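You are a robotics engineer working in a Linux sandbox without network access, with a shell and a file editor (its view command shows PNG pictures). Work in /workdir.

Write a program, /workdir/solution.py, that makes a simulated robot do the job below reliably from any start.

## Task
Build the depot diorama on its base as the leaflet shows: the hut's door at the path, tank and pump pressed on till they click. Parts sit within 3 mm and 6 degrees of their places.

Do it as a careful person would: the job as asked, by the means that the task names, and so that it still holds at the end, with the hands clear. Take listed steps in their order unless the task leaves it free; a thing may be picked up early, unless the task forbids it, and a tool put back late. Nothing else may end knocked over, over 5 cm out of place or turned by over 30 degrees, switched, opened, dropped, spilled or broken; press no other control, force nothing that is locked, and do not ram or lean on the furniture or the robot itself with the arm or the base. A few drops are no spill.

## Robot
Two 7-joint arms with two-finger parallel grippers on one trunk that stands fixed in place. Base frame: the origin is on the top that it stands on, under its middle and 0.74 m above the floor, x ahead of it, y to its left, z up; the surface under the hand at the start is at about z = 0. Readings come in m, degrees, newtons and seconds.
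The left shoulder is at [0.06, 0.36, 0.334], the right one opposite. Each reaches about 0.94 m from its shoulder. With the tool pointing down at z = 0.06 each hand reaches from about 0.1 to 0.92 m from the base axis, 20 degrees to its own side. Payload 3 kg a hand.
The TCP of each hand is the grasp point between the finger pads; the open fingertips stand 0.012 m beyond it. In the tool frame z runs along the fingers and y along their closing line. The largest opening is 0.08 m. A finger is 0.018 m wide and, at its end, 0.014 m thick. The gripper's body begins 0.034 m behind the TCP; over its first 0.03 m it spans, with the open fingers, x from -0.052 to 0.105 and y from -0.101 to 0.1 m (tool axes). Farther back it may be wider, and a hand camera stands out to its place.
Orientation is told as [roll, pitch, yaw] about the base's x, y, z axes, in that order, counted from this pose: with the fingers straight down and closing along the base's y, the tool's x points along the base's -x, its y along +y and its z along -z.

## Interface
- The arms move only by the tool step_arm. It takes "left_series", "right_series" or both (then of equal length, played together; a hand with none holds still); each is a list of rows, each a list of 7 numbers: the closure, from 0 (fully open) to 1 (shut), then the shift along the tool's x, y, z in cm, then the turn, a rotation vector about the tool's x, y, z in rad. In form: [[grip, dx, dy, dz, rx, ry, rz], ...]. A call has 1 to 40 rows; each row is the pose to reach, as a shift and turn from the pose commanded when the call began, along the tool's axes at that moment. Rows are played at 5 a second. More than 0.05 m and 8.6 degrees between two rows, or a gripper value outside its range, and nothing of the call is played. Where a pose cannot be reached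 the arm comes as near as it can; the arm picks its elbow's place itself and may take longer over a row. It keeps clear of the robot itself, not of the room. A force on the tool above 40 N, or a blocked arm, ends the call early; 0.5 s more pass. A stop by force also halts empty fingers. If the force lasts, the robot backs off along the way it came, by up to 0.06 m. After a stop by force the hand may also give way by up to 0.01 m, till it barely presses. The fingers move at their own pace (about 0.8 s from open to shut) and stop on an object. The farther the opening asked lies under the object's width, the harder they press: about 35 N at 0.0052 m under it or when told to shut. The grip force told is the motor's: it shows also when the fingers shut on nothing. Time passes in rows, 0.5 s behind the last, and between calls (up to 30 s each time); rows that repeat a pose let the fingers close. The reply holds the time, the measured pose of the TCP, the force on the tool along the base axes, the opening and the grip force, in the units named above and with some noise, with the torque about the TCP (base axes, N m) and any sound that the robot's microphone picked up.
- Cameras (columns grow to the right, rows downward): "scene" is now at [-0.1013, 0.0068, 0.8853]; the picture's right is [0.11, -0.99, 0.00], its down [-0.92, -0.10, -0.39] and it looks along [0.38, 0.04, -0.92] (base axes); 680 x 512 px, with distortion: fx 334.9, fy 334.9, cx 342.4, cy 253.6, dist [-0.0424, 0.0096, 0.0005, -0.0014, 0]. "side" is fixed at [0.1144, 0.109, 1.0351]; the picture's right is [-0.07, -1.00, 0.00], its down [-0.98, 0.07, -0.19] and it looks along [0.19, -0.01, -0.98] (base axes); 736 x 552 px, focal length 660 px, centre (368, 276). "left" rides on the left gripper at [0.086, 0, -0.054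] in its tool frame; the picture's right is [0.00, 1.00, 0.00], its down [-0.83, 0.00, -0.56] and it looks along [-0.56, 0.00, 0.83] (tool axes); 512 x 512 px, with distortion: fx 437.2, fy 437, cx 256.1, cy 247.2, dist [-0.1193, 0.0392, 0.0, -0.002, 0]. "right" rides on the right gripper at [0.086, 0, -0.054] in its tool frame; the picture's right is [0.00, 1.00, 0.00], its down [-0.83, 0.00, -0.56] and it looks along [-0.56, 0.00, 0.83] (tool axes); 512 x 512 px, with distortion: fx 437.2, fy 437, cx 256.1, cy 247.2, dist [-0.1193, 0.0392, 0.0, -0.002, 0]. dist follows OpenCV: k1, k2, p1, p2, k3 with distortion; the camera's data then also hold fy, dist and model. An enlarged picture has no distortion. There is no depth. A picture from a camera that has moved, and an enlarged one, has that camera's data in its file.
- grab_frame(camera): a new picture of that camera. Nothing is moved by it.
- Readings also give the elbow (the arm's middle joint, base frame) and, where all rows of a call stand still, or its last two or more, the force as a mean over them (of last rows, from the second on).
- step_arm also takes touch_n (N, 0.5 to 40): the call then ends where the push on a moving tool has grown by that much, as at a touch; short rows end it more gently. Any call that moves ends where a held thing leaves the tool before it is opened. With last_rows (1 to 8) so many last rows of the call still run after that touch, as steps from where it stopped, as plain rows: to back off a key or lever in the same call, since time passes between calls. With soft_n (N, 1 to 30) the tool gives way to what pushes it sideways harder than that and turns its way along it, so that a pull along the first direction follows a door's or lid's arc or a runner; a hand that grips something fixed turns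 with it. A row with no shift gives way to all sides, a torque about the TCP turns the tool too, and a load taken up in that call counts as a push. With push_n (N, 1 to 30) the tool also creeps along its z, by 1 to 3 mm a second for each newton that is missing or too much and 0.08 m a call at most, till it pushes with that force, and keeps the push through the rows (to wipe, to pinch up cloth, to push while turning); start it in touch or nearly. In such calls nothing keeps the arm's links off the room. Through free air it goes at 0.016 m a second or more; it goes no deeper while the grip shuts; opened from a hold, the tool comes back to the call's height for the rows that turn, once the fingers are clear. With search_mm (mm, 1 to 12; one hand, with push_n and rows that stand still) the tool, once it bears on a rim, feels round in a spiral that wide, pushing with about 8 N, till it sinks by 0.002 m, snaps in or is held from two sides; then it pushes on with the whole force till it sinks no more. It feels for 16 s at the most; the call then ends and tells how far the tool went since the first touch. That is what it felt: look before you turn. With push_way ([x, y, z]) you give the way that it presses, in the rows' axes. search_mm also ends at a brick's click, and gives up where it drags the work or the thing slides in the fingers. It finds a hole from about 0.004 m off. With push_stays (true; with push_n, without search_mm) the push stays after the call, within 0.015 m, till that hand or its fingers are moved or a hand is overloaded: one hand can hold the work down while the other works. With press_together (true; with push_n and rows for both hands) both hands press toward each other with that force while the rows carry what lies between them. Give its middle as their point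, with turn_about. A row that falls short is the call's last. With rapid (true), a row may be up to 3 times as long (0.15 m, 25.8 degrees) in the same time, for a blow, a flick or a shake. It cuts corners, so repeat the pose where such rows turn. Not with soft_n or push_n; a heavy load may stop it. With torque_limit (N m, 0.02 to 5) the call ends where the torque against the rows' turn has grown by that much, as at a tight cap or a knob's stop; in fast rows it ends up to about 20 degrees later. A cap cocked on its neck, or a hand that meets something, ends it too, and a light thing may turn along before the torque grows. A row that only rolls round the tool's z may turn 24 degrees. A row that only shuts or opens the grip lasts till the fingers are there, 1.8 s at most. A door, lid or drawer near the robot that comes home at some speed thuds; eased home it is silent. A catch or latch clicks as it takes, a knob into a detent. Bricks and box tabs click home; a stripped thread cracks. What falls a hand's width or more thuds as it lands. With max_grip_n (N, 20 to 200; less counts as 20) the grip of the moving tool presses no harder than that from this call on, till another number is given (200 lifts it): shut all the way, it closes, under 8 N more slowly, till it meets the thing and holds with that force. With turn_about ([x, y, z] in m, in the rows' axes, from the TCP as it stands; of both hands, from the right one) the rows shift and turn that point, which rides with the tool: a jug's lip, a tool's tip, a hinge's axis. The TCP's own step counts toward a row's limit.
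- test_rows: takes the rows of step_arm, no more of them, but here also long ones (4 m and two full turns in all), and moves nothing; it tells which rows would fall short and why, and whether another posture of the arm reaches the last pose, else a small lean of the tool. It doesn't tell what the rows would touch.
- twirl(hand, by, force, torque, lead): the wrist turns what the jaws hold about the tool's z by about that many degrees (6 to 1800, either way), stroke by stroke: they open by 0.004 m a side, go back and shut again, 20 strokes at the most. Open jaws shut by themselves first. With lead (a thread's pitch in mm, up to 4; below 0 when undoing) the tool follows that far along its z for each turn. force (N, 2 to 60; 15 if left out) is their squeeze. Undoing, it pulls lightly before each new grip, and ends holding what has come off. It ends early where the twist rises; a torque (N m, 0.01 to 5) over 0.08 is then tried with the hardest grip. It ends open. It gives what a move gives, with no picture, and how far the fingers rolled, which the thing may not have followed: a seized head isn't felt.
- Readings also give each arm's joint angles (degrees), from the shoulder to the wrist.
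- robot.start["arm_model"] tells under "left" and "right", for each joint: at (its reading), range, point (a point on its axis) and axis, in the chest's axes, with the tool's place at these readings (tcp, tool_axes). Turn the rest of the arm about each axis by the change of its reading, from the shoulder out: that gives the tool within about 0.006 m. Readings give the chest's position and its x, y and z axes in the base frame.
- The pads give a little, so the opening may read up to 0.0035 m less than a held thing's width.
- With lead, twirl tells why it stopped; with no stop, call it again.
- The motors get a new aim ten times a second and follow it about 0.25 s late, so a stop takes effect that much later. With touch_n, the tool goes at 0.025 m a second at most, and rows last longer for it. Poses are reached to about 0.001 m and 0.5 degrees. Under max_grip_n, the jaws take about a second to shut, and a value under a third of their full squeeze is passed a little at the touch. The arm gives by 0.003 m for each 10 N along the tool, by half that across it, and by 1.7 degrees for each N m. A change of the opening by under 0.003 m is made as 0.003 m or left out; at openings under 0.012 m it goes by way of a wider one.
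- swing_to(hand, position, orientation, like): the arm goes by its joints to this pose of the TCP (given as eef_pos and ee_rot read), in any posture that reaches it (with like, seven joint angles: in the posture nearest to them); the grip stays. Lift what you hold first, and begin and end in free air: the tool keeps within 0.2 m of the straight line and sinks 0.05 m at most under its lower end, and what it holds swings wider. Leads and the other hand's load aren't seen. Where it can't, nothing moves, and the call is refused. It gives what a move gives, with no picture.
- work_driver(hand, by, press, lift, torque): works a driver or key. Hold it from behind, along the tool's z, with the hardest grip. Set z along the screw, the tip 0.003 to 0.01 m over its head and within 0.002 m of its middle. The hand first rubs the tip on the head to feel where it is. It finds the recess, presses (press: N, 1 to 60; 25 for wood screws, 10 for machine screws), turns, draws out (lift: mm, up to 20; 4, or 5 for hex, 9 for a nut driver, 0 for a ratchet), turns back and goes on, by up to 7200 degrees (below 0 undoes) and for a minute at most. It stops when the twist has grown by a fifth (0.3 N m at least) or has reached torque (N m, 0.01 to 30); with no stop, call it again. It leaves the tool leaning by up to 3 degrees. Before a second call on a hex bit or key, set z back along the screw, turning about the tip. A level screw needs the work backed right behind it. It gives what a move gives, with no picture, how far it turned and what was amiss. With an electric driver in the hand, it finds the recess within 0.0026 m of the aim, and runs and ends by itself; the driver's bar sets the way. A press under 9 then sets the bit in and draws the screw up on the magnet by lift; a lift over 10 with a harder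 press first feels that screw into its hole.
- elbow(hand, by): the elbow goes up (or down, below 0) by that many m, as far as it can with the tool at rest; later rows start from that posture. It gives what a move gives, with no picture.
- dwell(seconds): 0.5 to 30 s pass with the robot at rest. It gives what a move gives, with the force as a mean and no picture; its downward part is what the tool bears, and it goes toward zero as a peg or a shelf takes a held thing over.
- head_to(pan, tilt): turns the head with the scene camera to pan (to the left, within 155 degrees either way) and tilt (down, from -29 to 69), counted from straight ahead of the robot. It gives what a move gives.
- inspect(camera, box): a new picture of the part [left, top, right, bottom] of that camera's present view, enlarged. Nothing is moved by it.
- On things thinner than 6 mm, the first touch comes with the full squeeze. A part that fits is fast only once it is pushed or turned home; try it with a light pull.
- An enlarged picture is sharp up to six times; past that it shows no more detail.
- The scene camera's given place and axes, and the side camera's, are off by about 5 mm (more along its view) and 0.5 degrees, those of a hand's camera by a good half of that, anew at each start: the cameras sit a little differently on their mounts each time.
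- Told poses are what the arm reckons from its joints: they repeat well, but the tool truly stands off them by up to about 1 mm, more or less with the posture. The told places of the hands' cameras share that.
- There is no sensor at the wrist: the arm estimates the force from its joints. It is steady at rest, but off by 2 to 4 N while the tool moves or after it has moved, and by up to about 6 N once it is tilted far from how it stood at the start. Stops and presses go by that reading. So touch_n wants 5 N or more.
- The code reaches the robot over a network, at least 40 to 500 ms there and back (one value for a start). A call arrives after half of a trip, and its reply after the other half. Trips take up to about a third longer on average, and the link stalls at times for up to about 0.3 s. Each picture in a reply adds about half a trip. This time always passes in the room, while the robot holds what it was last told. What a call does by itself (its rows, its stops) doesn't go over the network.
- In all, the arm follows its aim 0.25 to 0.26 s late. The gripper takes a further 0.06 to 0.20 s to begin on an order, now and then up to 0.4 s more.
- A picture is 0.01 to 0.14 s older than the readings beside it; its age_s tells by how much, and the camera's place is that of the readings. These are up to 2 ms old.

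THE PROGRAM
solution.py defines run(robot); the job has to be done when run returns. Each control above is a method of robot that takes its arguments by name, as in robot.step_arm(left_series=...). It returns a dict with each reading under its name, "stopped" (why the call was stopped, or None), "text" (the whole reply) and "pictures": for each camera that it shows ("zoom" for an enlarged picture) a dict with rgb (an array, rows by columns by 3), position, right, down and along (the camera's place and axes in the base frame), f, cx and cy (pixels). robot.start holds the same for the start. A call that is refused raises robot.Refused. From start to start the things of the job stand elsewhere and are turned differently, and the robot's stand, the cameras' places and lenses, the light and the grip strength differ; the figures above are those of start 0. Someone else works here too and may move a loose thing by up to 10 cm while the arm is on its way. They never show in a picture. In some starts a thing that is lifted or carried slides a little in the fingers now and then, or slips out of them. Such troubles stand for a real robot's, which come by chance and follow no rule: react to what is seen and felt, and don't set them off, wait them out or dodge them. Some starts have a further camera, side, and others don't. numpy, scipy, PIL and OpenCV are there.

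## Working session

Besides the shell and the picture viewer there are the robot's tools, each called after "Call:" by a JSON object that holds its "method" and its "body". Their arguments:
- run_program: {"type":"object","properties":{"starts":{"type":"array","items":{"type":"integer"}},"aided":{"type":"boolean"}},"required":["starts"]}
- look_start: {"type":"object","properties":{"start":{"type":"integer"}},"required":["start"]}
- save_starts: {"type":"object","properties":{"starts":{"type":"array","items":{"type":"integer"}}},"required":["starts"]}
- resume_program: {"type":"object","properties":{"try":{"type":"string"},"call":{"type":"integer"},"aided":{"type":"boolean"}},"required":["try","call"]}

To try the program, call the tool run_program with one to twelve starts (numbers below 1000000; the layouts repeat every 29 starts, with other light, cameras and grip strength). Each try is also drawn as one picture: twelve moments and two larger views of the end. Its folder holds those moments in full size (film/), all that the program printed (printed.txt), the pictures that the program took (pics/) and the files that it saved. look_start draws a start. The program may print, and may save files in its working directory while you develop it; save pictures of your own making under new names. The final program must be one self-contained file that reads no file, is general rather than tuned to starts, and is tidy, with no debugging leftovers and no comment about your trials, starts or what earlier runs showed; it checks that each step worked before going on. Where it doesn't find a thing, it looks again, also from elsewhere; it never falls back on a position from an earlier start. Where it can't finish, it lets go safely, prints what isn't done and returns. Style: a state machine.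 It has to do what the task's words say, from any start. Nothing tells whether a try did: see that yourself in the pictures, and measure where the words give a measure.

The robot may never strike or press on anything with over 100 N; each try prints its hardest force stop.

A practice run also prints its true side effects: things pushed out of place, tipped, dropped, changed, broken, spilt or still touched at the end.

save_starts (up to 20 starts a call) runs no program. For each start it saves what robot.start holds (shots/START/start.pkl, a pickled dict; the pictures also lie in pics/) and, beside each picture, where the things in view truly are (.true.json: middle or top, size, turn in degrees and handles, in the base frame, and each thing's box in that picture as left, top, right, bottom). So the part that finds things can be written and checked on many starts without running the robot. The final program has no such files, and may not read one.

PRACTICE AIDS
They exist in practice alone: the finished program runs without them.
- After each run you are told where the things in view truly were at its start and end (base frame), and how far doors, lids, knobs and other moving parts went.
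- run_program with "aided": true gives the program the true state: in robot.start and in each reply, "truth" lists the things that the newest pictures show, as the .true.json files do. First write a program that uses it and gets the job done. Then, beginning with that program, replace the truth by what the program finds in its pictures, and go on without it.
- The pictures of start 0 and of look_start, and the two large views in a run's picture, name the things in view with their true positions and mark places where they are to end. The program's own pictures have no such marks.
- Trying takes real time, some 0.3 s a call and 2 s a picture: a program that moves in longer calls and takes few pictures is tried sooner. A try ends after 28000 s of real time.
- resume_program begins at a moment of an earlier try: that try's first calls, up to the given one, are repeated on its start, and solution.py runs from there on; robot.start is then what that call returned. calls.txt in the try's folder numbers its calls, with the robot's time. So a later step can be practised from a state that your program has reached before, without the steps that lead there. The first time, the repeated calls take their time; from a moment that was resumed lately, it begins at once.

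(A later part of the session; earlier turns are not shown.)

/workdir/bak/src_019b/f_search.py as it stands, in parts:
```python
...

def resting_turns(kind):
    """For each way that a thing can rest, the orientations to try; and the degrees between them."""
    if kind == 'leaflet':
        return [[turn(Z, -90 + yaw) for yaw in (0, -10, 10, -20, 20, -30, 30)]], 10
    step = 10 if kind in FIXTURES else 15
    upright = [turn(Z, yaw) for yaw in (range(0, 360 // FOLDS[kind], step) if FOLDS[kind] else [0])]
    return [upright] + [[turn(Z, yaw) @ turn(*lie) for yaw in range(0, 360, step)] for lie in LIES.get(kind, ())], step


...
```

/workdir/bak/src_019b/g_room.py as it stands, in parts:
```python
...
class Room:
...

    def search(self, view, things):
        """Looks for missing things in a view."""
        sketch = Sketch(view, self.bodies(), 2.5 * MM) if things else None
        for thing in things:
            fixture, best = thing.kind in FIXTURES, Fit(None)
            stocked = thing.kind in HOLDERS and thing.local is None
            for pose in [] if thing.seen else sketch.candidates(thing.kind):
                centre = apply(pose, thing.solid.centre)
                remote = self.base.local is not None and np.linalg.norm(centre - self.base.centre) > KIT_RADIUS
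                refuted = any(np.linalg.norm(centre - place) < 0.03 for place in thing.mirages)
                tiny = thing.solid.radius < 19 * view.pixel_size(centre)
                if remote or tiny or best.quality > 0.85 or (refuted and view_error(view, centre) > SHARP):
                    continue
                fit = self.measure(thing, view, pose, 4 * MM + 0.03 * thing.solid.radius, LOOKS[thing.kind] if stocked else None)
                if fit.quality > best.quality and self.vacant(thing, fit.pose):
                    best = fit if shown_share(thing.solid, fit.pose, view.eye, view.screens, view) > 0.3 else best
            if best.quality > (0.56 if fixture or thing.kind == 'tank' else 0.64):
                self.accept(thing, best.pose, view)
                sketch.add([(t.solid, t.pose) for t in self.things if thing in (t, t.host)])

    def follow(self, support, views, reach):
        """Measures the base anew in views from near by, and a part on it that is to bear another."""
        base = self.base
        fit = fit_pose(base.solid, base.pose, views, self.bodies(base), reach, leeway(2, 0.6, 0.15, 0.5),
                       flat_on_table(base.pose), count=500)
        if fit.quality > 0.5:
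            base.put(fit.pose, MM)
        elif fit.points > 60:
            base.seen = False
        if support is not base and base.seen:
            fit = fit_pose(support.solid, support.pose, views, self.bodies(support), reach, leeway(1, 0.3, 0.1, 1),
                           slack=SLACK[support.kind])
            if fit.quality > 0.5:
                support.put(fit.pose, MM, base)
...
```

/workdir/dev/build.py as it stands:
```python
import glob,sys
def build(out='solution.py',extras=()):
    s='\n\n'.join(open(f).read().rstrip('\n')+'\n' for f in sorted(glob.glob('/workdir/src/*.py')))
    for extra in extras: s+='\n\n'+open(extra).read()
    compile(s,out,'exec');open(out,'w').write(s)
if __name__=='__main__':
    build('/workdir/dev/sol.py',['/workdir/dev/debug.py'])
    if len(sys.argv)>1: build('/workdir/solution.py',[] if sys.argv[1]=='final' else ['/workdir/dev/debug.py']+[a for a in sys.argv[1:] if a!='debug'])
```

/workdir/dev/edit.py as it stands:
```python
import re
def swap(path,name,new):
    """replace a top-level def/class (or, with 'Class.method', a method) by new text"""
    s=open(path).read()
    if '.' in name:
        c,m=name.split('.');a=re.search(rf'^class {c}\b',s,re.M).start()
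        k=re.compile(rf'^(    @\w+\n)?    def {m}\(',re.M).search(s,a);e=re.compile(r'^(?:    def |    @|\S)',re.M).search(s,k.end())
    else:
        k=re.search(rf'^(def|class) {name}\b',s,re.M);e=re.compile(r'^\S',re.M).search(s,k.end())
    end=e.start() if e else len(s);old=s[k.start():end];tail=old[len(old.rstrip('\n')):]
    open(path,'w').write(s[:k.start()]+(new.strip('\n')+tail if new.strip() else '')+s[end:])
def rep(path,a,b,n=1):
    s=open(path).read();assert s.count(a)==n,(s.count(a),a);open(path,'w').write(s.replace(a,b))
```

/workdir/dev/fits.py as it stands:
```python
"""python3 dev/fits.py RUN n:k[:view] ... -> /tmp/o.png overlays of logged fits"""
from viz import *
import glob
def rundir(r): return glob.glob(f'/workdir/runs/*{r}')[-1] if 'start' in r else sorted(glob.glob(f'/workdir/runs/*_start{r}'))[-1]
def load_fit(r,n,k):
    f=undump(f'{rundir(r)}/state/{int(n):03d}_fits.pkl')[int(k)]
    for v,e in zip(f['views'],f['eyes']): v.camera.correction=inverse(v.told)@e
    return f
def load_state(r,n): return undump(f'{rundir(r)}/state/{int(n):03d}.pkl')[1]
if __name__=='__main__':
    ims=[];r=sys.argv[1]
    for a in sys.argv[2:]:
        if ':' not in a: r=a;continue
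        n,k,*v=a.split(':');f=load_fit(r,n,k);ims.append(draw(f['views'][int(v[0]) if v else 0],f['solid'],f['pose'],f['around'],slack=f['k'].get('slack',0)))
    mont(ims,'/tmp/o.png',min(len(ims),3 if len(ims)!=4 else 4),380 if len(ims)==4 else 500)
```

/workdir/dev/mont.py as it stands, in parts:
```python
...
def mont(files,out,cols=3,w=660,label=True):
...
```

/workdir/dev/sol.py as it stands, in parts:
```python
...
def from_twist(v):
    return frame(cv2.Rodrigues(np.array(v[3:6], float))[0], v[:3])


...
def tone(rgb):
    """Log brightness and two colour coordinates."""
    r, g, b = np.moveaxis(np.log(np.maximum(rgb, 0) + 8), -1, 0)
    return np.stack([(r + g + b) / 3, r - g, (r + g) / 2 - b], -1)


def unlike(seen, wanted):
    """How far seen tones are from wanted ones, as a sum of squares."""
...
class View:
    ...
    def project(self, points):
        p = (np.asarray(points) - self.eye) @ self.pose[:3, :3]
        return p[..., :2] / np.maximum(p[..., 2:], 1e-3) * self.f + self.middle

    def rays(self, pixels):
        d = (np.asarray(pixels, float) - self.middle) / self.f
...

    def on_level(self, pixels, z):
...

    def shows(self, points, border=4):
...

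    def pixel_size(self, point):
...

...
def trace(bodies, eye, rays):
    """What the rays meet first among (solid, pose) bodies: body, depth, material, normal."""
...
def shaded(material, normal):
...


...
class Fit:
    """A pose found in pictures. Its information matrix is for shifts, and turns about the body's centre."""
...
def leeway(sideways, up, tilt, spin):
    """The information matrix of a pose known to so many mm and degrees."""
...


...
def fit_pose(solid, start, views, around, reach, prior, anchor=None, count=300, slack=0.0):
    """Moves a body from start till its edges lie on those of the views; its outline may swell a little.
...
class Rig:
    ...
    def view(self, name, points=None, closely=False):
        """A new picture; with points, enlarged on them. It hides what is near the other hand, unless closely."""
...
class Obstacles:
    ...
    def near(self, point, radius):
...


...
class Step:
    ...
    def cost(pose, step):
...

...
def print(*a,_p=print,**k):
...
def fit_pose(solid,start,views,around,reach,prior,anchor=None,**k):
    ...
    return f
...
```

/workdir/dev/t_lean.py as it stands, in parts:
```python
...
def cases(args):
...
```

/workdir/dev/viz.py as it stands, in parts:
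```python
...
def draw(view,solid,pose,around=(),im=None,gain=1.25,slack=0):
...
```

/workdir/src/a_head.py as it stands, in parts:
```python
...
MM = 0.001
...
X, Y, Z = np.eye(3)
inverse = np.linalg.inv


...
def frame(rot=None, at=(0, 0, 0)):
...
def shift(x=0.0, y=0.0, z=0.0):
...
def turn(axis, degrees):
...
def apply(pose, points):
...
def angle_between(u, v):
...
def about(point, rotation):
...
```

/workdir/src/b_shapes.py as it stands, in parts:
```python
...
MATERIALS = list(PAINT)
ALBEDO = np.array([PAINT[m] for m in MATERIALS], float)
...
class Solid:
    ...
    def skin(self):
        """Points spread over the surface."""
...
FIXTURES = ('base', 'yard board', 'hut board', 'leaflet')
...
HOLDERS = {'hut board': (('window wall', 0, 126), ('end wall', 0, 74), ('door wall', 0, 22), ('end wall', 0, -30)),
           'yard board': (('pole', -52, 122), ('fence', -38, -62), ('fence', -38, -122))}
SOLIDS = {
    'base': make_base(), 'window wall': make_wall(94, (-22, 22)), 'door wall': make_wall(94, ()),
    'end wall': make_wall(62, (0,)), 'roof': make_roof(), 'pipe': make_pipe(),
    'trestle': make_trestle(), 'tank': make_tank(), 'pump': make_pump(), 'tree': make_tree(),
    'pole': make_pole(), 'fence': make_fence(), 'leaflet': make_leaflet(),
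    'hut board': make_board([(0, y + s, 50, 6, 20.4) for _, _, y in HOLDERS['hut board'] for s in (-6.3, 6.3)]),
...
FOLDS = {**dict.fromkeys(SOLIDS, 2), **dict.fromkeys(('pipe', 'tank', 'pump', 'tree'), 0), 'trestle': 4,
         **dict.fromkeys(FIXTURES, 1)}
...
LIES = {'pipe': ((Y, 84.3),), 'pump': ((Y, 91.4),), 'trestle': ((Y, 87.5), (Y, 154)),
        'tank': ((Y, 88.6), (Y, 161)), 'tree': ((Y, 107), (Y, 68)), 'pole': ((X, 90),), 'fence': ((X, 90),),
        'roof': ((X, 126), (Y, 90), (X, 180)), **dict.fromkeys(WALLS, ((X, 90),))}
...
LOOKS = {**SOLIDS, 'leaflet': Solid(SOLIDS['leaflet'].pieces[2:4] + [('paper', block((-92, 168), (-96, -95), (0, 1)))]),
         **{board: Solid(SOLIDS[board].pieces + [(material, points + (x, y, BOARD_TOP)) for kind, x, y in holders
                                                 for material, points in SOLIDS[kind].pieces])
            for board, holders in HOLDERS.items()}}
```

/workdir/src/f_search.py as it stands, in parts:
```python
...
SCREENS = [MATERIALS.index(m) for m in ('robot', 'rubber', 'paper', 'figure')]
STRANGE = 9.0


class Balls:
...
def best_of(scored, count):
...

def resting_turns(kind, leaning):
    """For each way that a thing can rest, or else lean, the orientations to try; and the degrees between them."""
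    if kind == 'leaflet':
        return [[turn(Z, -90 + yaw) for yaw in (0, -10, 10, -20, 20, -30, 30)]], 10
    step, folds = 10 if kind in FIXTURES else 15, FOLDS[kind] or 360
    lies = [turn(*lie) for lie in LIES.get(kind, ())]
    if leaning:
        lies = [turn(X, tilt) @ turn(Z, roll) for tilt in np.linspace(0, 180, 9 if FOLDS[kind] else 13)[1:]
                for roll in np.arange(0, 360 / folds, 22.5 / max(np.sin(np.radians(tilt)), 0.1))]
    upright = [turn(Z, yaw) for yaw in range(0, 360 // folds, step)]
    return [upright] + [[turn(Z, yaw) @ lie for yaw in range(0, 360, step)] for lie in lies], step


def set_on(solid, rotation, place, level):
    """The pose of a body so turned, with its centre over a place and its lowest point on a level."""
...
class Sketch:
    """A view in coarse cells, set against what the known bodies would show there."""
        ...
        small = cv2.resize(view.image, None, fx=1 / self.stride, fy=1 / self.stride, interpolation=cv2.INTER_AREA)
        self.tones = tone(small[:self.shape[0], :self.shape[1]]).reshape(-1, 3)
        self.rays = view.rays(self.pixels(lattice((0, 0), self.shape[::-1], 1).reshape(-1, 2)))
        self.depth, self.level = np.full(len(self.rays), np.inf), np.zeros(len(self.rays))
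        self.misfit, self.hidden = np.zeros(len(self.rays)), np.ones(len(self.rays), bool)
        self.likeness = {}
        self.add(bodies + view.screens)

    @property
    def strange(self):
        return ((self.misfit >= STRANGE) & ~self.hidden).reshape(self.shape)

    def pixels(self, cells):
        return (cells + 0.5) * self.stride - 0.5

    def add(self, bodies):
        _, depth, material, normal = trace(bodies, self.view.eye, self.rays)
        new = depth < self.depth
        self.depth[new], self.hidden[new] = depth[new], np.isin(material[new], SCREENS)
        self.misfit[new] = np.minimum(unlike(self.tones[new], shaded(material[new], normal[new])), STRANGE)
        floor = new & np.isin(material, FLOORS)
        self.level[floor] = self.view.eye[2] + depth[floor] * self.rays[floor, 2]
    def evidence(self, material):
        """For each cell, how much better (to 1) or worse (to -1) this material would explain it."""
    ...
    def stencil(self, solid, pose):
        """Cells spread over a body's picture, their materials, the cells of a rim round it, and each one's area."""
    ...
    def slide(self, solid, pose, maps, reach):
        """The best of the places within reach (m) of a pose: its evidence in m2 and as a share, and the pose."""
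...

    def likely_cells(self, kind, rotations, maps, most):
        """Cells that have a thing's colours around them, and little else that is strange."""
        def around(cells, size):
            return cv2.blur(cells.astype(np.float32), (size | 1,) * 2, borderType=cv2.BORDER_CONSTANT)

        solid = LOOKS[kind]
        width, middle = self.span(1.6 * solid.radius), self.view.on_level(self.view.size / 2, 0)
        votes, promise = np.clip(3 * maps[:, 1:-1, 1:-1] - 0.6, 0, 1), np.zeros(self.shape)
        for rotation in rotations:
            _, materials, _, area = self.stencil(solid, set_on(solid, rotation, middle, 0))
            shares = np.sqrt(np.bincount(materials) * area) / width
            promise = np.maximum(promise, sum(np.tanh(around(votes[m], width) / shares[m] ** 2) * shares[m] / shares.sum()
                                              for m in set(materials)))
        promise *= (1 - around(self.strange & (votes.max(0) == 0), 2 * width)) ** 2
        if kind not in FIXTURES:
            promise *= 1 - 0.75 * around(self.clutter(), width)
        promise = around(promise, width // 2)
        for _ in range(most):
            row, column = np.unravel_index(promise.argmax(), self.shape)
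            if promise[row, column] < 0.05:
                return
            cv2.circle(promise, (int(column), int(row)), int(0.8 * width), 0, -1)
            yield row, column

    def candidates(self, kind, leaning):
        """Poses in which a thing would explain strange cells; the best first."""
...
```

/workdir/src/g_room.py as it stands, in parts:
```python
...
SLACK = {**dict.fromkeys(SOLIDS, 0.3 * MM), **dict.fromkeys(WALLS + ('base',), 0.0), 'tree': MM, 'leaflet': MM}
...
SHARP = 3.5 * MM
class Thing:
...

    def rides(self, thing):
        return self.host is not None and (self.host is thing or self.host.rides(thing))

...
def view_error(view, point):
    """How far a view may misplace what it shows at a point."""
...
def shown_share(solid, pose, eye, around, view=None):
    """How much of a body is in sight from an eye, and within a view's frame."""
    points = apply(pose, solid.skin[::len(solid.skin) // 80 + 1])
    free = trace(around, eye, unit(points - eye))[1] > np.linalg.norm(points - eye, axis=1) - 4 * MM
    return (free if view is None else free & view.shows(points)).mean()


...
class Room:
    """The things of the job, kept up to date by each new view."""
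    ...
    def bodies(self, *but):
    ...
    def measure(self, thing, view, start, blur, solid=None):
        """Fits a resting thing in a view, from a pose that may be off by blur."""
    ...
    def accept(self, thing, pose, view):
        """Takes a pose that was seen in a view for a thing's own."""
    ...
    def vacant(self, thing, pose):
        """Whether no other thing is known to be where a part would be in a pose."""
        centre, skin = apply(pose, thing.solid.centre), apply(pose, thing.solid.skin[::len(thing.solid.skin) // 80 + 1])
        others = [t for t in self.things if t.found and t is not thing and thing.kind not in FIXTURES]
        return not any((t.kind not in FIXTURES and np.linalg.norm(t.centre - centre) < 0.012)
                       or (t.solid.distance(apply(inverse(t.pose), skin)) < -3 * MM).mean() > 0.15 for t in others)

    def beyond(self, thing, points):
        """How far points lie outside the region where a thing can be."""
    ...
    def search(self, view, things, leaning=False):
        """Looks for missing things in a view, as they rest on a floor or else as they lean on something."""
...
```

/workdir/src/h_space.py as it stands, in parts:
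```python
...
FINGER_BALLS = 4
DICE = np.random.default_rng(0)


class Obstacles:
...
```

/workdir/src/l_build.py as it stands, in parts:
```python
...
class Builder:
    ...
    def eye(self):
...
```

```bash
cd /workdir; cp -r src bak/src_021b; cat > dev/tmp0.py <<'E'
from edit import *
F='/workdir/src/f_search.py';G='/workdir/src/g_room.py';K='/workdir/src/k_crew.py';H='/workdir/src/h_space.py';A='/workdir/src/a_head.py';L='/workdir/src/l_build.py'
rep(H,"DICE = np.random.default_rng(0)\n","")
rep(A,"inverse = np.linalg.inv\n","DICE = np.random.default_rng(0)\ninverse = np.linalg.inv\n")
swap(F,'resting_turns','''def resting_turns(kind):
    """For each way that a thing can rest, the orientations to try; and the degrees between them."""
    if kind == 'leaflet':
        return [[turn(Z, -90 + yaw) for yaw in (0, -10, 10, -20, 20, -30, 30)]], 10
    step = 10 if kind in FIXTURES else 15
    upright = [turn(Z, yaw) for yaw in range(0, 360 // (FOLDS[kind] or 360), step)]
    return [upright] + [[turn(Z, yaw) @ turn(*lie) for yaw in range(0, 360, step)] for lie in LIES.get(kind, ())], step
''')
swap(F,'Sketch.evidence','''    def evidence(self, kind):
        """For each material of a thing and each cell, how much better (to 1) or worse (to -1) it would explain that.

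        The maps have an empty border, and the last one is for what lies beside the thing.
        """
        maps = np.zeros((len(MATERIALS) + 1, *np.add(self.shape, 2)), np.float32)
        for material in set(LOOKS[kind].materials):
            if material not in self.likeness:
                self.likeness[material] = np.minimum.reduce(
                    [unlike(self.tones, tone(light * ALBEDO[material])) for light in (0.62, 1)]).clip(0, 1.3 * STRANGE)
            better = (self.misfit - self.likeness[material]) / (self.misfit + self.likeness[material] + 1)
            maps[material, 1:-1, 1:-1] = np.where(self.hidden, 0, better).reshape(self.shape)
        maps[-1] = -maps.max(0) * (kind not in FIXTURES)
        return maps
''')
rep(F,'''    def likely_cells(self, kind, rotations, maps, most):
        """Cells that have a thing's colours around them, and little else that is strange."""''','''    def likely_spots(self, kind, maps, most, least):
        """(pixel, floor's level) of cells that have a thing's colours around them, and little else that is strange."""''')
rep(F,"        for rotation in rotations:\n            _, materials, _, area = self.stencil(solid, set_on(solid, rotation, middle, 0))","        for lie in resting_turns(kind)[0]:\n            _, materials, _, area = self.stencil(solid, set_on(solid, lie[0], middle, 0))")
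rep(F,"promise[row, column] < 0.05","promise[row, column] < least")
rep(F,"            yield row, column","            yield self.pixels(np.array([column, row])), self.level.reshape(self.shape)[row, column]")
swap(F,'Sketch.candidates','''    def candidates(self, kind):
        """Poses in which a thing at rest would explain strange cells; the best first."""
        solid, maps, (turns, step), found = LOOKS[kind], self.evidence(kind), resting_turns(kind), []
        for pixel, level in self.likely_spots(kind, maps, 5, 0.05):
            here = []
            for lie in turns:
                place = self.view.on_level(pixel, apply(set_on(solid, lie[0], Z, level), solid.centre)[2])
                tries = [self.slide(solid, set_on(solid, rotation, place, level), maps, 0.55 * solid.radius)
                         for rotation in lie]
                for _, share, pose in best_of(tries, 2):
                    turned = [about(apply(pose, solid.centre), turn(Z, step * k / 3)) @ pose for k in (-1, 0, 1)]
                    if share > 0:
                        here += best_of([self.slide(solid, p, maps, 0.1 * solid.radius) for p in turned], 1)
            found += best_of(here, 3)
        return [pose for _, share, pose in best_of(found, 8) if share > 0.1]

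    def gain(self, solid, pose):
        """How much of the view's misfit a body in a pose would take away."""
        _, depth, material, normal = trace([(solid, pose)], self.view.eye, self.rays)
        shown = (depth < self.depth) & ~self.hidden
        misfit = np.minimum(unlike(self.tones[shown], shaded(material[shown], normal[shown])), STRANGE)
        return (self.misfit[shown] - misfit).sum()

    def strayness(self, kind):
        """A function that tells by how many cells points lie off a thing's colours. Hidden points are a little off."""
        def stray(points):
            cells = np.clip(self.view.project(points) / self.stride, 0, np.subtract(self.shape[::-1], 1)).astype(int)
            cells = cells[..., 1] * self.shape[1] + cells[..., 0]
            behind = np.linalg.norm(points - self.view.eye, axis=-1) > self.depth[cells] + 3 * MM
            return np.where(behind | self.hidden[cells], 1.3, away[cells])

        plain = self.evidence(kind)[:-1, 1:-1, 1:-1].max(0) < 0.25
        away = np.sqrt(cv2.distanceTransform(plain.astype(np.uint8), cv2.DIST_L2, 3)).ravel()
        return stray


def free_candidates(kind, sketches, place, count=300):
    """Poses near a place, in any attitude, in which a part would explain strange cells of several views."""
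    solid, strays = SOLIDS[kind], [sketch.strayness(kind) for sketch in sketches]
    arms, best = solid.sparse - solid.centre, np.full(count, np.inf)
    turns, places = np.tile(np.eye(3), (count, 1, 1)), np.tile(place, (count, 1))
    for spread in np.r_[4, np.geomspace(1, 0.08, 100)]:
        turned = Rotation.from_rotvec(DICE.normal(0, 0.5 * spread, (count, 3))).as_matrix() @ turns
        moved = DICE.normal(places, 0.01 * min(spread, 1))
        costs = sum(stray(arms @ turned.swapaxes(1, 2) + moved[:, None]).mean(1) for stray in strays)
        better = costs < best
        turns[better], places[better], best[better] = turned[better], moved[better], costs[better]
    poses = [frame(rot, at) @ shift(*-solid.centre) for rot, at in zip(turns, places)]
    return [pose for _, pose in best_of([(sum(s.gain(solid, pose) for s in sketches), pose) for pose in poses], 12)]
''')
swap(G,'Room.search','''    def search(self, view, things):
        """Looks for missing things in a view, as they rest on a floor."""
        sketch = Sketch(view, self.bodies(), CELL) if things else None
        for thing in things:
            fixture, best = thing.kind in FIXTURES, Fit(None)
            solid = LOOKS[thing.kind] if thing.kind in HOLDERS and thing.local is None else None
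            for pose in [] if thing.seen else sketch.candidates(thing.kind):
                centre = apply(pose, thing.solid.centre)
                refuted = view_error(view, centre) > SHARP and thing.refuted_at(centre)
                tiny = thing.solid.radius < 19 * view.pixel_size(centre)
                if refuted or tiny or best.quality > 0.85 or self.beyond(thing, centre) > 0:
                    continue
                fit = self.measure(thing, view, pose, 4 * MM + 0.03 * thing.solid.radius, solid)
                if fit.quality > best.quality and self.vacant(thing, fit.pose):
                    screens = view.screens + ([] if fixture else self.bodies())
                    best = fit if shown_share(thing.solid, fit.pose, view.eye, screens, view) > 0.3 else best
            if best.quality > (0.56 if fixture or thing.kind == 'tank' else 0.64):
                self.accept(thing, best.pose, view)
                sketch.add([(t.solid, t.pose) for t in self.things if thing in (t, t.host)])

    def puzzle_out(self, part, views, place):
        """Looks for a missing part near a place in views from several sides, however it may lean there."""
        def fitted(pose):
            for reach in (6 * MM, 3 * MM):
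                fit = fit_pose(part.solid, pose, views, self.bodies(), reach, leeway(4, 4, 12, 12), slack=SLACK[part.kind] + 0.5 * MM)
                pose = fit.pose
            return fit

        sketches = [Sketch(view, self.bodies(), CELL) for view in views]
        best = max(map(fitted, free_candidates(part.kind, sketches, place)), key=lambda fit: fit.quality)
        if best.quality > 0.55 and self.vacant(part, best.pose):
            self.accept(part, best.pose, views[-1])
''')
rep(G,"    def rides(self, thing):","    def refuted_at(self, place):\n        return any(np.linalg.norm(place - mirage) < 0.03 for mirage in self.mirages)\n\n    def rides(self, thing):")
rep(G,"solid.skin[::len(solid.skin) // 80 + 1])\n    free","solid.sparse)\n    free")
rep(G,"thing.solid.skin[::len(thing.solid.skin) // 80 + 1]","thing.solid.sparse")
rep(F,"STRANGE = 9.0\n","STRANGE = 9.0\nCELL = 2.5 * MM\n")
B='/workdir/src/b_shapes.py'
rep(B,"    @property\n    def skin(self):","    @property\n    def sparse(self):\n        return self.skin[::len(self.skin) // 80 + 1]\n\n    @property\n    def skin(self):")
E
python3 dev/tmp0.py; python3 dev/build.py; cat > dev/t_free.py <<'E'
from t_lean import *
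ims=[]
for a in sys.argv[1:]:
    cs=list(cases([a]));T=cs[0][-1];c=np.array(T[-1][0]);room,part=cs[0][2:4];place=None;vs=[]
    for _,k,r,p,v,_ in cs:
        sk=Sketch(v,r.bodies(),CELL);maps=sk.evidence(part.kind)
        for least in (.6,.5,.4,.3,.2,.1,.05):
            sp=list(sk.likely_spots(part.kind,maps,1,least))
            if sp: break
        if sp:
            pl=v.on_level(sp[0][0],sp[0][1]+.01);print(k,least,round(np.linalg.norm(pl-c)*1000),end='; ')
            if place is None: place=pl
        if v.shows(c[None])[0]: vs.append(v)
    t0=time.time();print(T,len(vs),[round(angle_between(v.eye-c,vs[0].eye-c)) for v in vs])
    for sub in (vs[:2],vs[::2],vs):
        part.seen=False;fs=[];_f=fit_pose
        import sol
        G=Room.puzzle_out.__globals__;_f=G['fit_pose'];G['fit_pose']=lambda *a,**k:(fs.append(_f(*a,**k)),fs[-1])[1]
        room.puzzle_out(part,sub,place);G['fit_pose']=_f;fs=sorted(fs[1::2],key=lambda f:-f.quality)
        print(part.seen,round(time.time()-t0),[(round(f.quality,2),f.points,(apply(f.pose,part.solid.centre)*1000).round().tolist(),round(angle_between(f.pose[:3,2],Z))) for f in fs[:3]])
    ims+=[draw(v,part.solid,fs[0].pose,room.bodies(part)) for v in vs[:4]]
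mont(ims[:8],'/tmp/o.png',4,300)
E
cd dev; rm -f /tmp/o.png; python3 t_free.py 9:307 15:146 2>&1 | cut -c1-260
```

```text
w700 0.6 7; w708 0.6 398; w709 0.6 164; w712 0.6 144; w714 0.6 28; w716 0.6 168; w718 0.6 8; [([0.388, -0.077, 0.014], 4.0, 84, [-0.014, 0.041])] 3 [0, 16, 28]
True 3 [(np.float64(0.66), 452, [387.0, -71.0, 23.0], 86), (np.float64(0.64), 463, [386.0, -70.0, 26.0], 84), (np.float64(0.63), 469, [386.0, -70.0, 26.0], 85)]
True 5 [(np.float64(0.77), 431, [388.0, -78.0, 8.0], 84), (np.float64(0.77), 429, [388.0, -78.0, 8.0], 84), (np.float64(0.64), 347, [387.0, -78.0, 8.0], 95)]
True 9 [(np.float64(0.62), 679, [388.0, -77.0, 13.0], 84), (np.float64(0.62), 666, [388.0, -77.0, 13.0], 84), (np.float64(0.62), 672, [388.0, -78.0, 13.0], 84)]
w357 0.5 17; w365 0.1 443; w366 0.1 600; w369 0.2 25; w371 0.5 18; w374 0.2 32; w376 0.6 22; [([0.402, -0.04, 0.027], -41.0, 65, [-0.009, 0.063])] 3 [0, 43, 31]
False 3 [(np.float64(0.42), 304, [403.0, -42.0, 18.0], 24), (np.float64(0.41), 270, [401.0, -38.0, 19.0], 7), (np.float64(0.41), 276, [401.0, -38.0, 19.0], 6)]
False 7 [(np.float64(0.47), 256, [401.0, -32.0, 14.0], 29), (np.float64(0.47), 269, [401.0, -32.0, 15.0], 33), (np.float64(0.46), 270, [403.0, -35.0, 31.0], 29)]
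False 13 [(np.float64(0.42), 426, [401.0, -39.0, 18.0], 6), (np.float64(0.4), 418, [404.0, -40.0, 17.0], 18), (np.float64(0.37), 464, [401.0, -40.0, 19.0], 10)]
```

View /tmp/o.png

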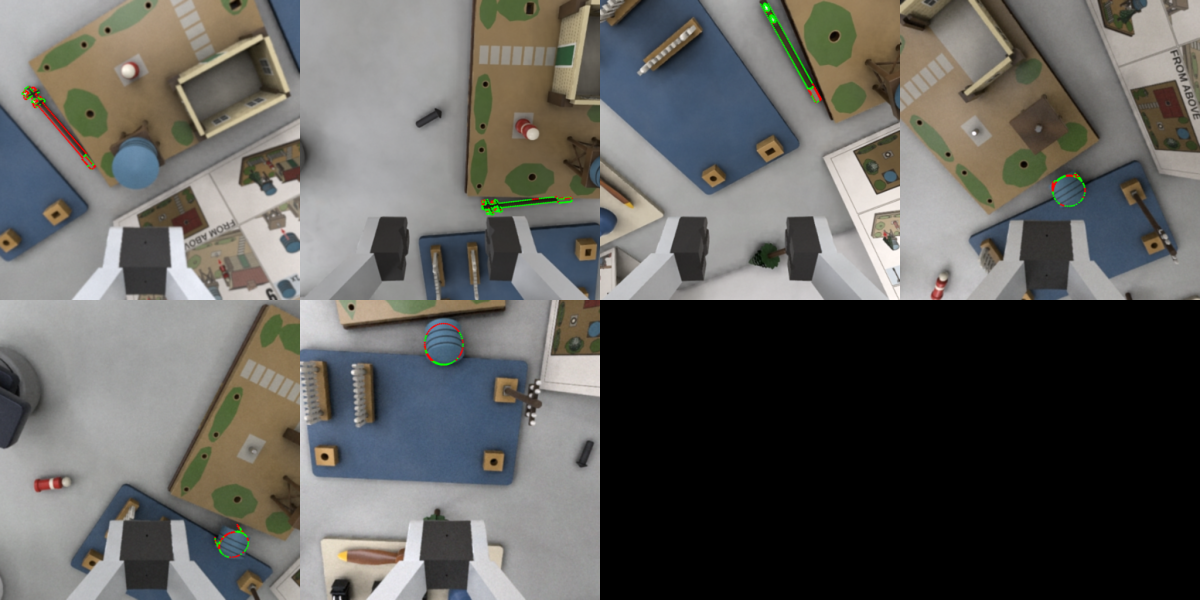

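```bash
cd /workdir; grep -n "def make_tank" -A16 src/b_shapes.py; grep -n "^def lathe" -A8 src/b_shapes.py; grep -n "^ALBEDO\|^COLOURS\|^MATERIALS" -A7 src/b_shapes.py | head -30
```

```text
225:def make_tank():
226-    pieces = [('tank', lathe([(22.2, 0), (22.2, 33)], sides=32)),
227-              ('tank', lathe([(23, 33), (23, 34.2), (0.5, 42)], sides=32)),
228-              ('hole', lathe([(4, -FILM), (4, 0)]))]
229-    pieces += [('hoop', lathe([(22.5, z - 0.75), (22.5, z + 0.75)], sides=32)) for z in (14, 22.2, 30.4)]
230-    return Solid(pieces)
231-
232-
233-def make_pump():
234-    return Solid([('red', lathe([(10.2, 0), (10.2, 4.5), (8.5, 6.5)])),
235-                  ('red', lathe([(8.5, 6.5), (8.5, 30.5)])),
236-                  ('cream', lathe([(8.65, 22.5), (8.65, 27.5)])),
237-                  ('red', lathe([(8.5, 30.5), (9.4, 31.7), (9.4, 36.5), (4, 39.5)])),
238-                  ('cream', lathe([(3, 39.5), (6.3, 41.3), (7.8, 45), (6.2, 49), (2, 51)], sides=12)),
239-                  ('hole', lathe([(4, -FILM), (4, 0)]))], 2)
240-
241-
29:def lathe(profile, cx=0.0, cy=0.0, sides=16):
30-    a = np.arange(sides) * 2 * np.pi / sides
31-    widen = 2 / (1 + np.cos(np.pi / sides))
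32-    return np.vstack([np.c_[cx + widen * r * np.cos(a), cy + widen * r * np.sin(a),
33-                            np.full(sides, z)] for r, z in profile])
34-
35-
36-def prism(outline, z0, z1):
37-    outline = np.reshape(outline, (-1, 2))
16:MATERIALS = list(PAINT)
17:ALBEDO = np.array([PAINT[m] for m in MATERIALS], float)
18-FILM = 0.02
19-
20-
21-def block(x, y, z):
22-    return np.array(list(itertools.product(x, y, z)), float)
23-
24-
```

```bash
cd /workdir/dev; cat > tmp1.py <<'E'
from t_lean import *
cs=list(cases(['15:146']));T=cs[0][-1];c=np.array(T[-1][0]);room,part=cs[0][2:4];vs=[x[4] for x in cs if x[4].shows(c[None])[0]]
sks=[Sketch(v,room.bodies(),CELL) for v in vs];R=[]
for az in range(0,360,20):
  for tilt in (10,30,65,90):
    p=shift(*c)@turn(Z,az)@turn(Y,tilt)@shift(*-part.solid.centre)
    for r in (6,3):
        f=fit_pose(part.solid,p,vs,room.bodies(),r*MM,leeway(4,4,12,12),slack=.8*MM);p=f.pose
    R.append((f.quality,az,tilt,round(angle_between(p[:3,2],Z)),[round(s.gain(part.solid,p)) for s in sks],p))
R.sort(key=lambda r:-r[0])
for r in R[:6]: print(round(r[0],2),r[1:5],apply(r[5],part.solid.centre)*1000,[round(fit_pose(part.solid,r[5],[v],room.bodies(),2*MM,leeway(1,1,2,2),slack=.3*MM).quality,2) for v in vs])
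for r in sorted(R,key=lambda r:-sum(r[4]))[:3]: print(round(r[0],2),r[1:5])
E
python3 tmp1.py | sed 's/np.float64//g'
```

```text
0.59 (300, 65, 64, [957, 1014, 3559]) [402.28 -39.33  28.06] [(0.67), (0.59), (0.63)]
0.59 (260, 65, 64, [965, 1028, 3575]) [402.3  -39.23  28.13] [(0.68), (0.59), (0.62)]
0.59 (280, 65, 64, [965, 1028, 3579]) [402.23 -39.32  28.13] [(0.68), (0.6), (0.61)]
0.42 (140, 30, 21, [981, 1129, 2530]) [403.61 -43.8   14.58] [(0.42), (0.39), (0.42)]
0.41 (0, 10, 6, [1039, 1118, 3113]) [401.02 -38.58  17.15] [(0.43), (0.43), (0.41)]
0.4 (120, 30, 22, [981, 1120, 2491]) [403.88 -43.91  13.7 ] [(0.41), (0.39), (0.41)]
0.59 (280, 65, 64, [965, 1028, 3579])
0.59 (260, 65, 64, [965, 1028, 3575])
0.59 (300, 65, 64, [957, 1014, 3559])
```

```bash
cd /workdir; cat > dev/tmp0.py <<'E'
from edit import *
F='/workdir/src/f_search.py';G='/workdir/src/g_room.py';K='/workdir/src/k_crew.py'
s=open(F).read();i=s.index("\n    def gain(self, solid, pose):")
s=s[:i]+'''

class Clue:
    """What a sketch tells of a part that lies near a place in any attitude."""

    def __init__(self, sketch, kind, place):
        self.sketch, self.view, self.solid = sketch, sketch.view, SOLIDS[kind]
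        plain = sketch.evidence(kind)[:-1, 1:-1, 1:-1].max(0) < 0.25
        self.away = np.sqrt(cv2.distanceTransform(plain.astype(np.uint8), cv2.DIST_L2, 3)).ravel()
        passing = np.linalg.norm(np.cross(sketch.rays, place - self.view.eye), axis=1)
        self.near = np.flatnonzero((passing < 1.3 * self.solid.radius + 0.02) & ~sketch.hidden)

    def stray(self, points):
        """How far points lie off the cells that have the part's colours. Hidden points count as a little off."""
        sketch = self.sketch
        cells = np.clip(self.view.project(points) / sketch.stride, 0, np.subtract(sketch.shape[::-1], 1)).astype(int)
        cells = cells[..., 1] * sketch.shape[1] + cells[..., 0]
        behind = np.linalg.norm(points - self.view.eye, axis=-1) > sketch.depth[cells] + 3 * MM
        return np.where(behind | sketch.hidden[cells], 2, self.away[cells])

    def gain(self, pose):
        """How much of the view's misfit the part would take away in a pose."""
        sketch = self.sketch
        _, depth, material, normal = trace([(self.solid, pose)], self.view.eye, sketch.rays[self.near])
        shown = depth < sketch.depth[self.near]
        misfit = unlike(sketch.tones[self.near[shown]], shaded(material[shown], normal[shown]))
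        return (sketch.misfit[self.near[shown]] - np.minimum(misfit, STRANGE)).sum()


def free_candidates(solid, clues, place, count=300):
    """Poses near a place that agree with several clues, found by climbing from random ones."""
    def shaken(poses, spread):
        poses = poses.copy()
        poses[:, :3, :3] = Rotation.from_rotvec(DICE.normal(0, 0.5 * spread, (len(poses), 3))).as_matrix() @ poses[:, :3, :3]
        poses[:, :3, 3] += DICE.normal(0, 0.01 * min(spread, 1), (len(poses), 3))
        return poses

    def climbed(poses, cost, spreads):
        least = cost(poses)
        for spread in spreads:
            tries = shaken(poses, spread)
            costs = cost(tries)
            poses, least = np.where((costs < least)[:, None, None], tries, poses), np.minimum(costs, least)
        return poses[np.argsort(least)]

    def stray(poses):
        points = (solid.sparse - solid.centre) @ poses[:, :3, :3].swapaxes(1, 2) + poses[:, None, :3, 3]
        return sum(clue.stray(points).mean(1) for clue in clues)

    def loss(poses):
        return np.array([-sum(clue.gain(pose) for clue in clues) for pose in poses @ shift(*-solid.centre)])

    best = climbed(shaken(np.tile(shift(*place), (count, 1, 1)), 4), stray, np.geomspace(1, 0.08, 100))
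    for kept, spreads in ((count, ()), (60, [0.5] * 12), (20, [0.4, 0.2] * 12)):
        best = climbed(best[:kept], loss, spreads)
    return best[:10] @ shift(*-solid.centre)
'''
open(F,'w').write(s)
rep(G,'''        sketches = [Sketch(view, self.bodies(), CELL) for view in views]
        best = max(map(fitted, free_candidates(part.kind, sketches, place)), key=lambda fit: fit.quality)
        if best.quality > 0.55''','''        clues = [Clue(Sketch(view, self.bodies(), CELL), part.kind, place) for view in views]
        best = max(map(fitted, free_candidates(part.solid, clues, place)), key=lambda fit: fit.quality)
        if best.quality > 0.52''')
E
python3 dev/tmp0.py; python3 dev/build.py; cd dev; python3 t_free.py 9:307 15:146 2>&1 | sed 's/np.float64//g' | grep -v ^w | cut -c1-200
```

```text
True 7 [((0.65), 466, [386.0, -70.0, 25.0], 85), ((0.65), 460, [387.0, -71.0, 24.0], 86), ((0.64), 462, [386.0, -70.0, 26.0], 85)]
True 15 [((0.77), 429, [388.0, -78.0, 8.0], 84), ((0.76), 437, [388.0, -78.0, 8.0], 84), ((0.76), 434, [388.0, -78.0, 8.0], 84)]
True 27 [((0.63), 669, [388.0, -77.0, 13.0], 84), ((0.62), 689, [388.0, -78.0, 13.0], 84), ((0.61), 684, [388.0, -77.0, 13.0], 84)]
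False 7 [((0.43), 299, [403.0, -42.0, 18.0], 25), ((0.43), 297, [403.0, -42.0, 17.0], 23), ((0.43), 294, [403.0, -43.0, 16.0], 23)]
False 16 [((0.44), 269, [401.0, -43.0, 14.0], 20), ((0.42), 288, [403.0, -36.0, 33.0], 21), ((0.41), 336, [402.0, -33.0, 27.0], 6)]
False 28 [((0.43), 403, [400.0, -30.0, 19.0], 13), ((0.4), 427, [401.0, -39.0, 18.0], 6), ((0.38), 457, [401.0, -40.0, 19.0], 10)]
```

```bash
cd /workdir; cat > dev/tmp0.py <<'E'
from edit import *
F='/workdir/src/f_search.py';G='/workdir/src/g_room.py';K='/workdir/src/k_crew.py'
swap(F,'free_candidates','''def free_candidates(solid, clues, place, count=300):
    """Poses near a place that agree with several clues. They climb there from random ones, half of them by shifts alone."""
    def climbed(poses, cost, spreads, turning):
        least = cost(poses)
        for spread in spreads:
            steps = DICE.normal(0, spread * np.repeat([0.01, turning], 3), (len(poses), 6))
            tries = poses @ [from_twist(step) for step in steps]
            costs = cost(tries)
            poses, least = np.where((costs < least)[:, None, None], tries, poses), np.minimum(costs, least)
        return poses[np.argsort(least)]

    def stray(poses):
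        points = (solid.sparse - solid.centre) @ poses[:, :3, :3].swapaxes(1, 2) + poses[:, None, :3, 3]
        return sum(clue.stray(points).mean(1) for clue in clues)

    def loss(poses):
        return np.array([-sum(clue.gain(pose) for clue in clues) for pose in poses @ shift(*-solid.centre)])

    starts = np.array([frame(rot, place) for rot in Rotation.from_quat(DICE.normal(size=(count, 4))).as_matrix()])
    turned = climbed(climbed(starts, stray, np.geomspace(1, 0.08, 100), 0.5), loss, (), 0)
    shifted = climbed(climbed(starts, loss, [0.6] * 5, 0)[:100], loss, [0.25] * 12, 0)
    return np.vstack([turned[:10], shifted[:20]]) @ shift(*-solid.centre)
''')
E
python3 dev/tmp0.py; python3 dev/build.py; cd dev; python3 t_free.py 15:146 15:146 2>&1 | sed 's/np.float64//g' | grep -v ^w | cut -c1-200
```

```text
False 16 [((0.46), 276, [403.0, -41.0, 21.0], 28), ((0.42), 299, [403.0, -43.0, 17.0], 24), ((0.42), 270, [401.0, -39.0, 20.0], 8)]
False 35 [((0.45), 260, [403.0, -35.0, 29.0], 18), ((0.45), 276, [401.0, -32.0, 15.0], 32), ((0.44), 488, [402.0, -32.0, 26.0], 112)]
True 61 [((0.59), 599, [402.0, -39.0, 28.0], 64), ((0.41), 453, [401.0, -39.0, 19.0], 9), ((0.38), 382, [401.0, -29.0, 13.0], 15)]
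False 16 [((0.44), 278, [401.0, -39.0, 19.0], 8), ((0.42), 264, [401.0, -38.0, 18.0], 6), ((0.41), 310, [403.0, -43.0, 17.0], 24)]
False 35 [((0.52), 294, [401.0, -29.0, 23.0], 14), ((0.49), 293, [401.0, -30.0, 22.0], 13), ((0.46), 261, [401.0, -32.0, 13.0], 29)]
False 62 [((0.44), 377, [400.0, -29.0, 14.0], 12), ((0.42), 405, [400.0, -30.0, 19.0], 14), ((0.4), 361, [401.0, -32.0, 16.0], 30)]
```

```bash
cd /workdir; cat > dev/tmp0.py <<'E'
from edit import *
F='/workdir/src/f_search.py';G='/workdir/src/g_room.py';K='/workdir/src/k_crew.py'
swap(F,'free_candidates','''def free_candidates(solid, clues, place, count=300):
    """Poses near a place that agree with several clues, climbed to from random ones; then other attitudes there."""
    turns = Rotation.from_quat(DICE.normal(size=(count, 4))).as_matrix()
    poses, least = np.array([frame(rot, place) for rot in turns]), np.inf
    for spread in np.geomspace(1, 0.08, 100):
        tries = poses @ [from_twist(step) for step in DICE.normal(0, spread * np.repeat([0.01, 0.5], 3), (count, 6))]
        points = (solid.sparse - solid.centre) @ tries[:, :3, :3].swapaxes(1, 2) + tries[:, None, :3, 3]
        costs = sum(clue.stray(points).mean(1) for clue in clues)
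        poses, least = np.where((costs < least)[:, None, None], tries, poses), np.minimum(costs, least)
    best = sorted(poses, key=lambda pose: -sum(clue.gain(pose @ shift(*-solid.centre)) for clue in clues))[:12]
    return np.array(best + [frame(rot, np.mean(best, 0)[:3, 3]) for rot in turns[:120]]) @ shift(*-solid.centre)
''')
swap(G,'Room.puzzle_out','''    def puzzle_out(self, part, views, place):
        """Looks for a missing part near a place in views from several sides, however it may lean there."""
        def fitted(pose, reach, count):
            slack = SLACK[part.kind] + 0.5 * MM
            return fit_pose(part.solid, pose, views, self.bodies(), reach, leeway(5, 5, 12, 12), count=count, slack=slack)

        clues, best = [Clue(Sketch(view, self.bodies(), CELL), part.kind, place) for view in views], Fit(None)
        for pose in free_candidates(part.solid, clues, place):
            fit = fitted(pose, 8 * MM, 120) if best.quality < 0.65 else Fit(None)
            if fit.quality > 0.7 * best.quality:
                best = max(best, fitted(fit.pose, 3 * MM, 300), key=lambda fit: fit.quality)
        if best.quality > 0.54 and best.points > 150 and self.vacant(part, best.pose):
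            self.accept(part, best.pose, views[-1])
''')
E
python3 dev/tmp0.py; python3 dev/build.py; cd dev; sed -i 's/for sub in (vs\[:2\],vs\[::2\],vs)/for sub in (vs,vs,vs)/; s/fs=sorted(fs\[1::2\]/fs=sorted(fs/' t_free.py; python3 t_free.py 15:146 9:307 2>&1 | sed 's/np.float64//g' | grep -v ^w | cut -c1-200
```

```text
True 16 [((0.6), 579, [402.0, -39.0, 28.0], 64), ((0.6), 562, [402.0, -39.0, 28.0], 64), ((0.59), 550, [402.0, -39.0, 28.0], 64)]
True 31 [((0.59), 599, [402.0, -39.0, 28.0], 64), ((0.59), 556, [402.0, -39.0, 28.0], 64), ((0.59), 597, [402.0, -39.0, 28.0], 64)]
True 47 [((0.6), 557, [402.0, -39.0, 28.0], 64), ((0.59), 601, [402.0, -39.0, 28.0], 64), ((0.58), 599, [402.0, -39.0, 28.0], 64)]
True 13 [((0.63), 671, [388.0, -78.0, 13.0], 84), ((0.63), 673, [388.0, -78.0, 13.0], 84), ((0.62), 659, [388.0, -77.0, 13.0], 84)]
True 26 [((0.63), 666, [388.0, -77.0, 13.0], 84), ((0.62), 671, [388.0, -77.0, 13.0], 84), ((0.62), 673, [388.0, -77.0, 13.0], 84)]
True 38 [((0.62), 678, [388.0, -77.0, 13.0], 84), ((0.62), 673, [388.0, -77.0, 13.0], 84), ((0.62), 665, [388.0, -77.0, 13.0], 84)]
```

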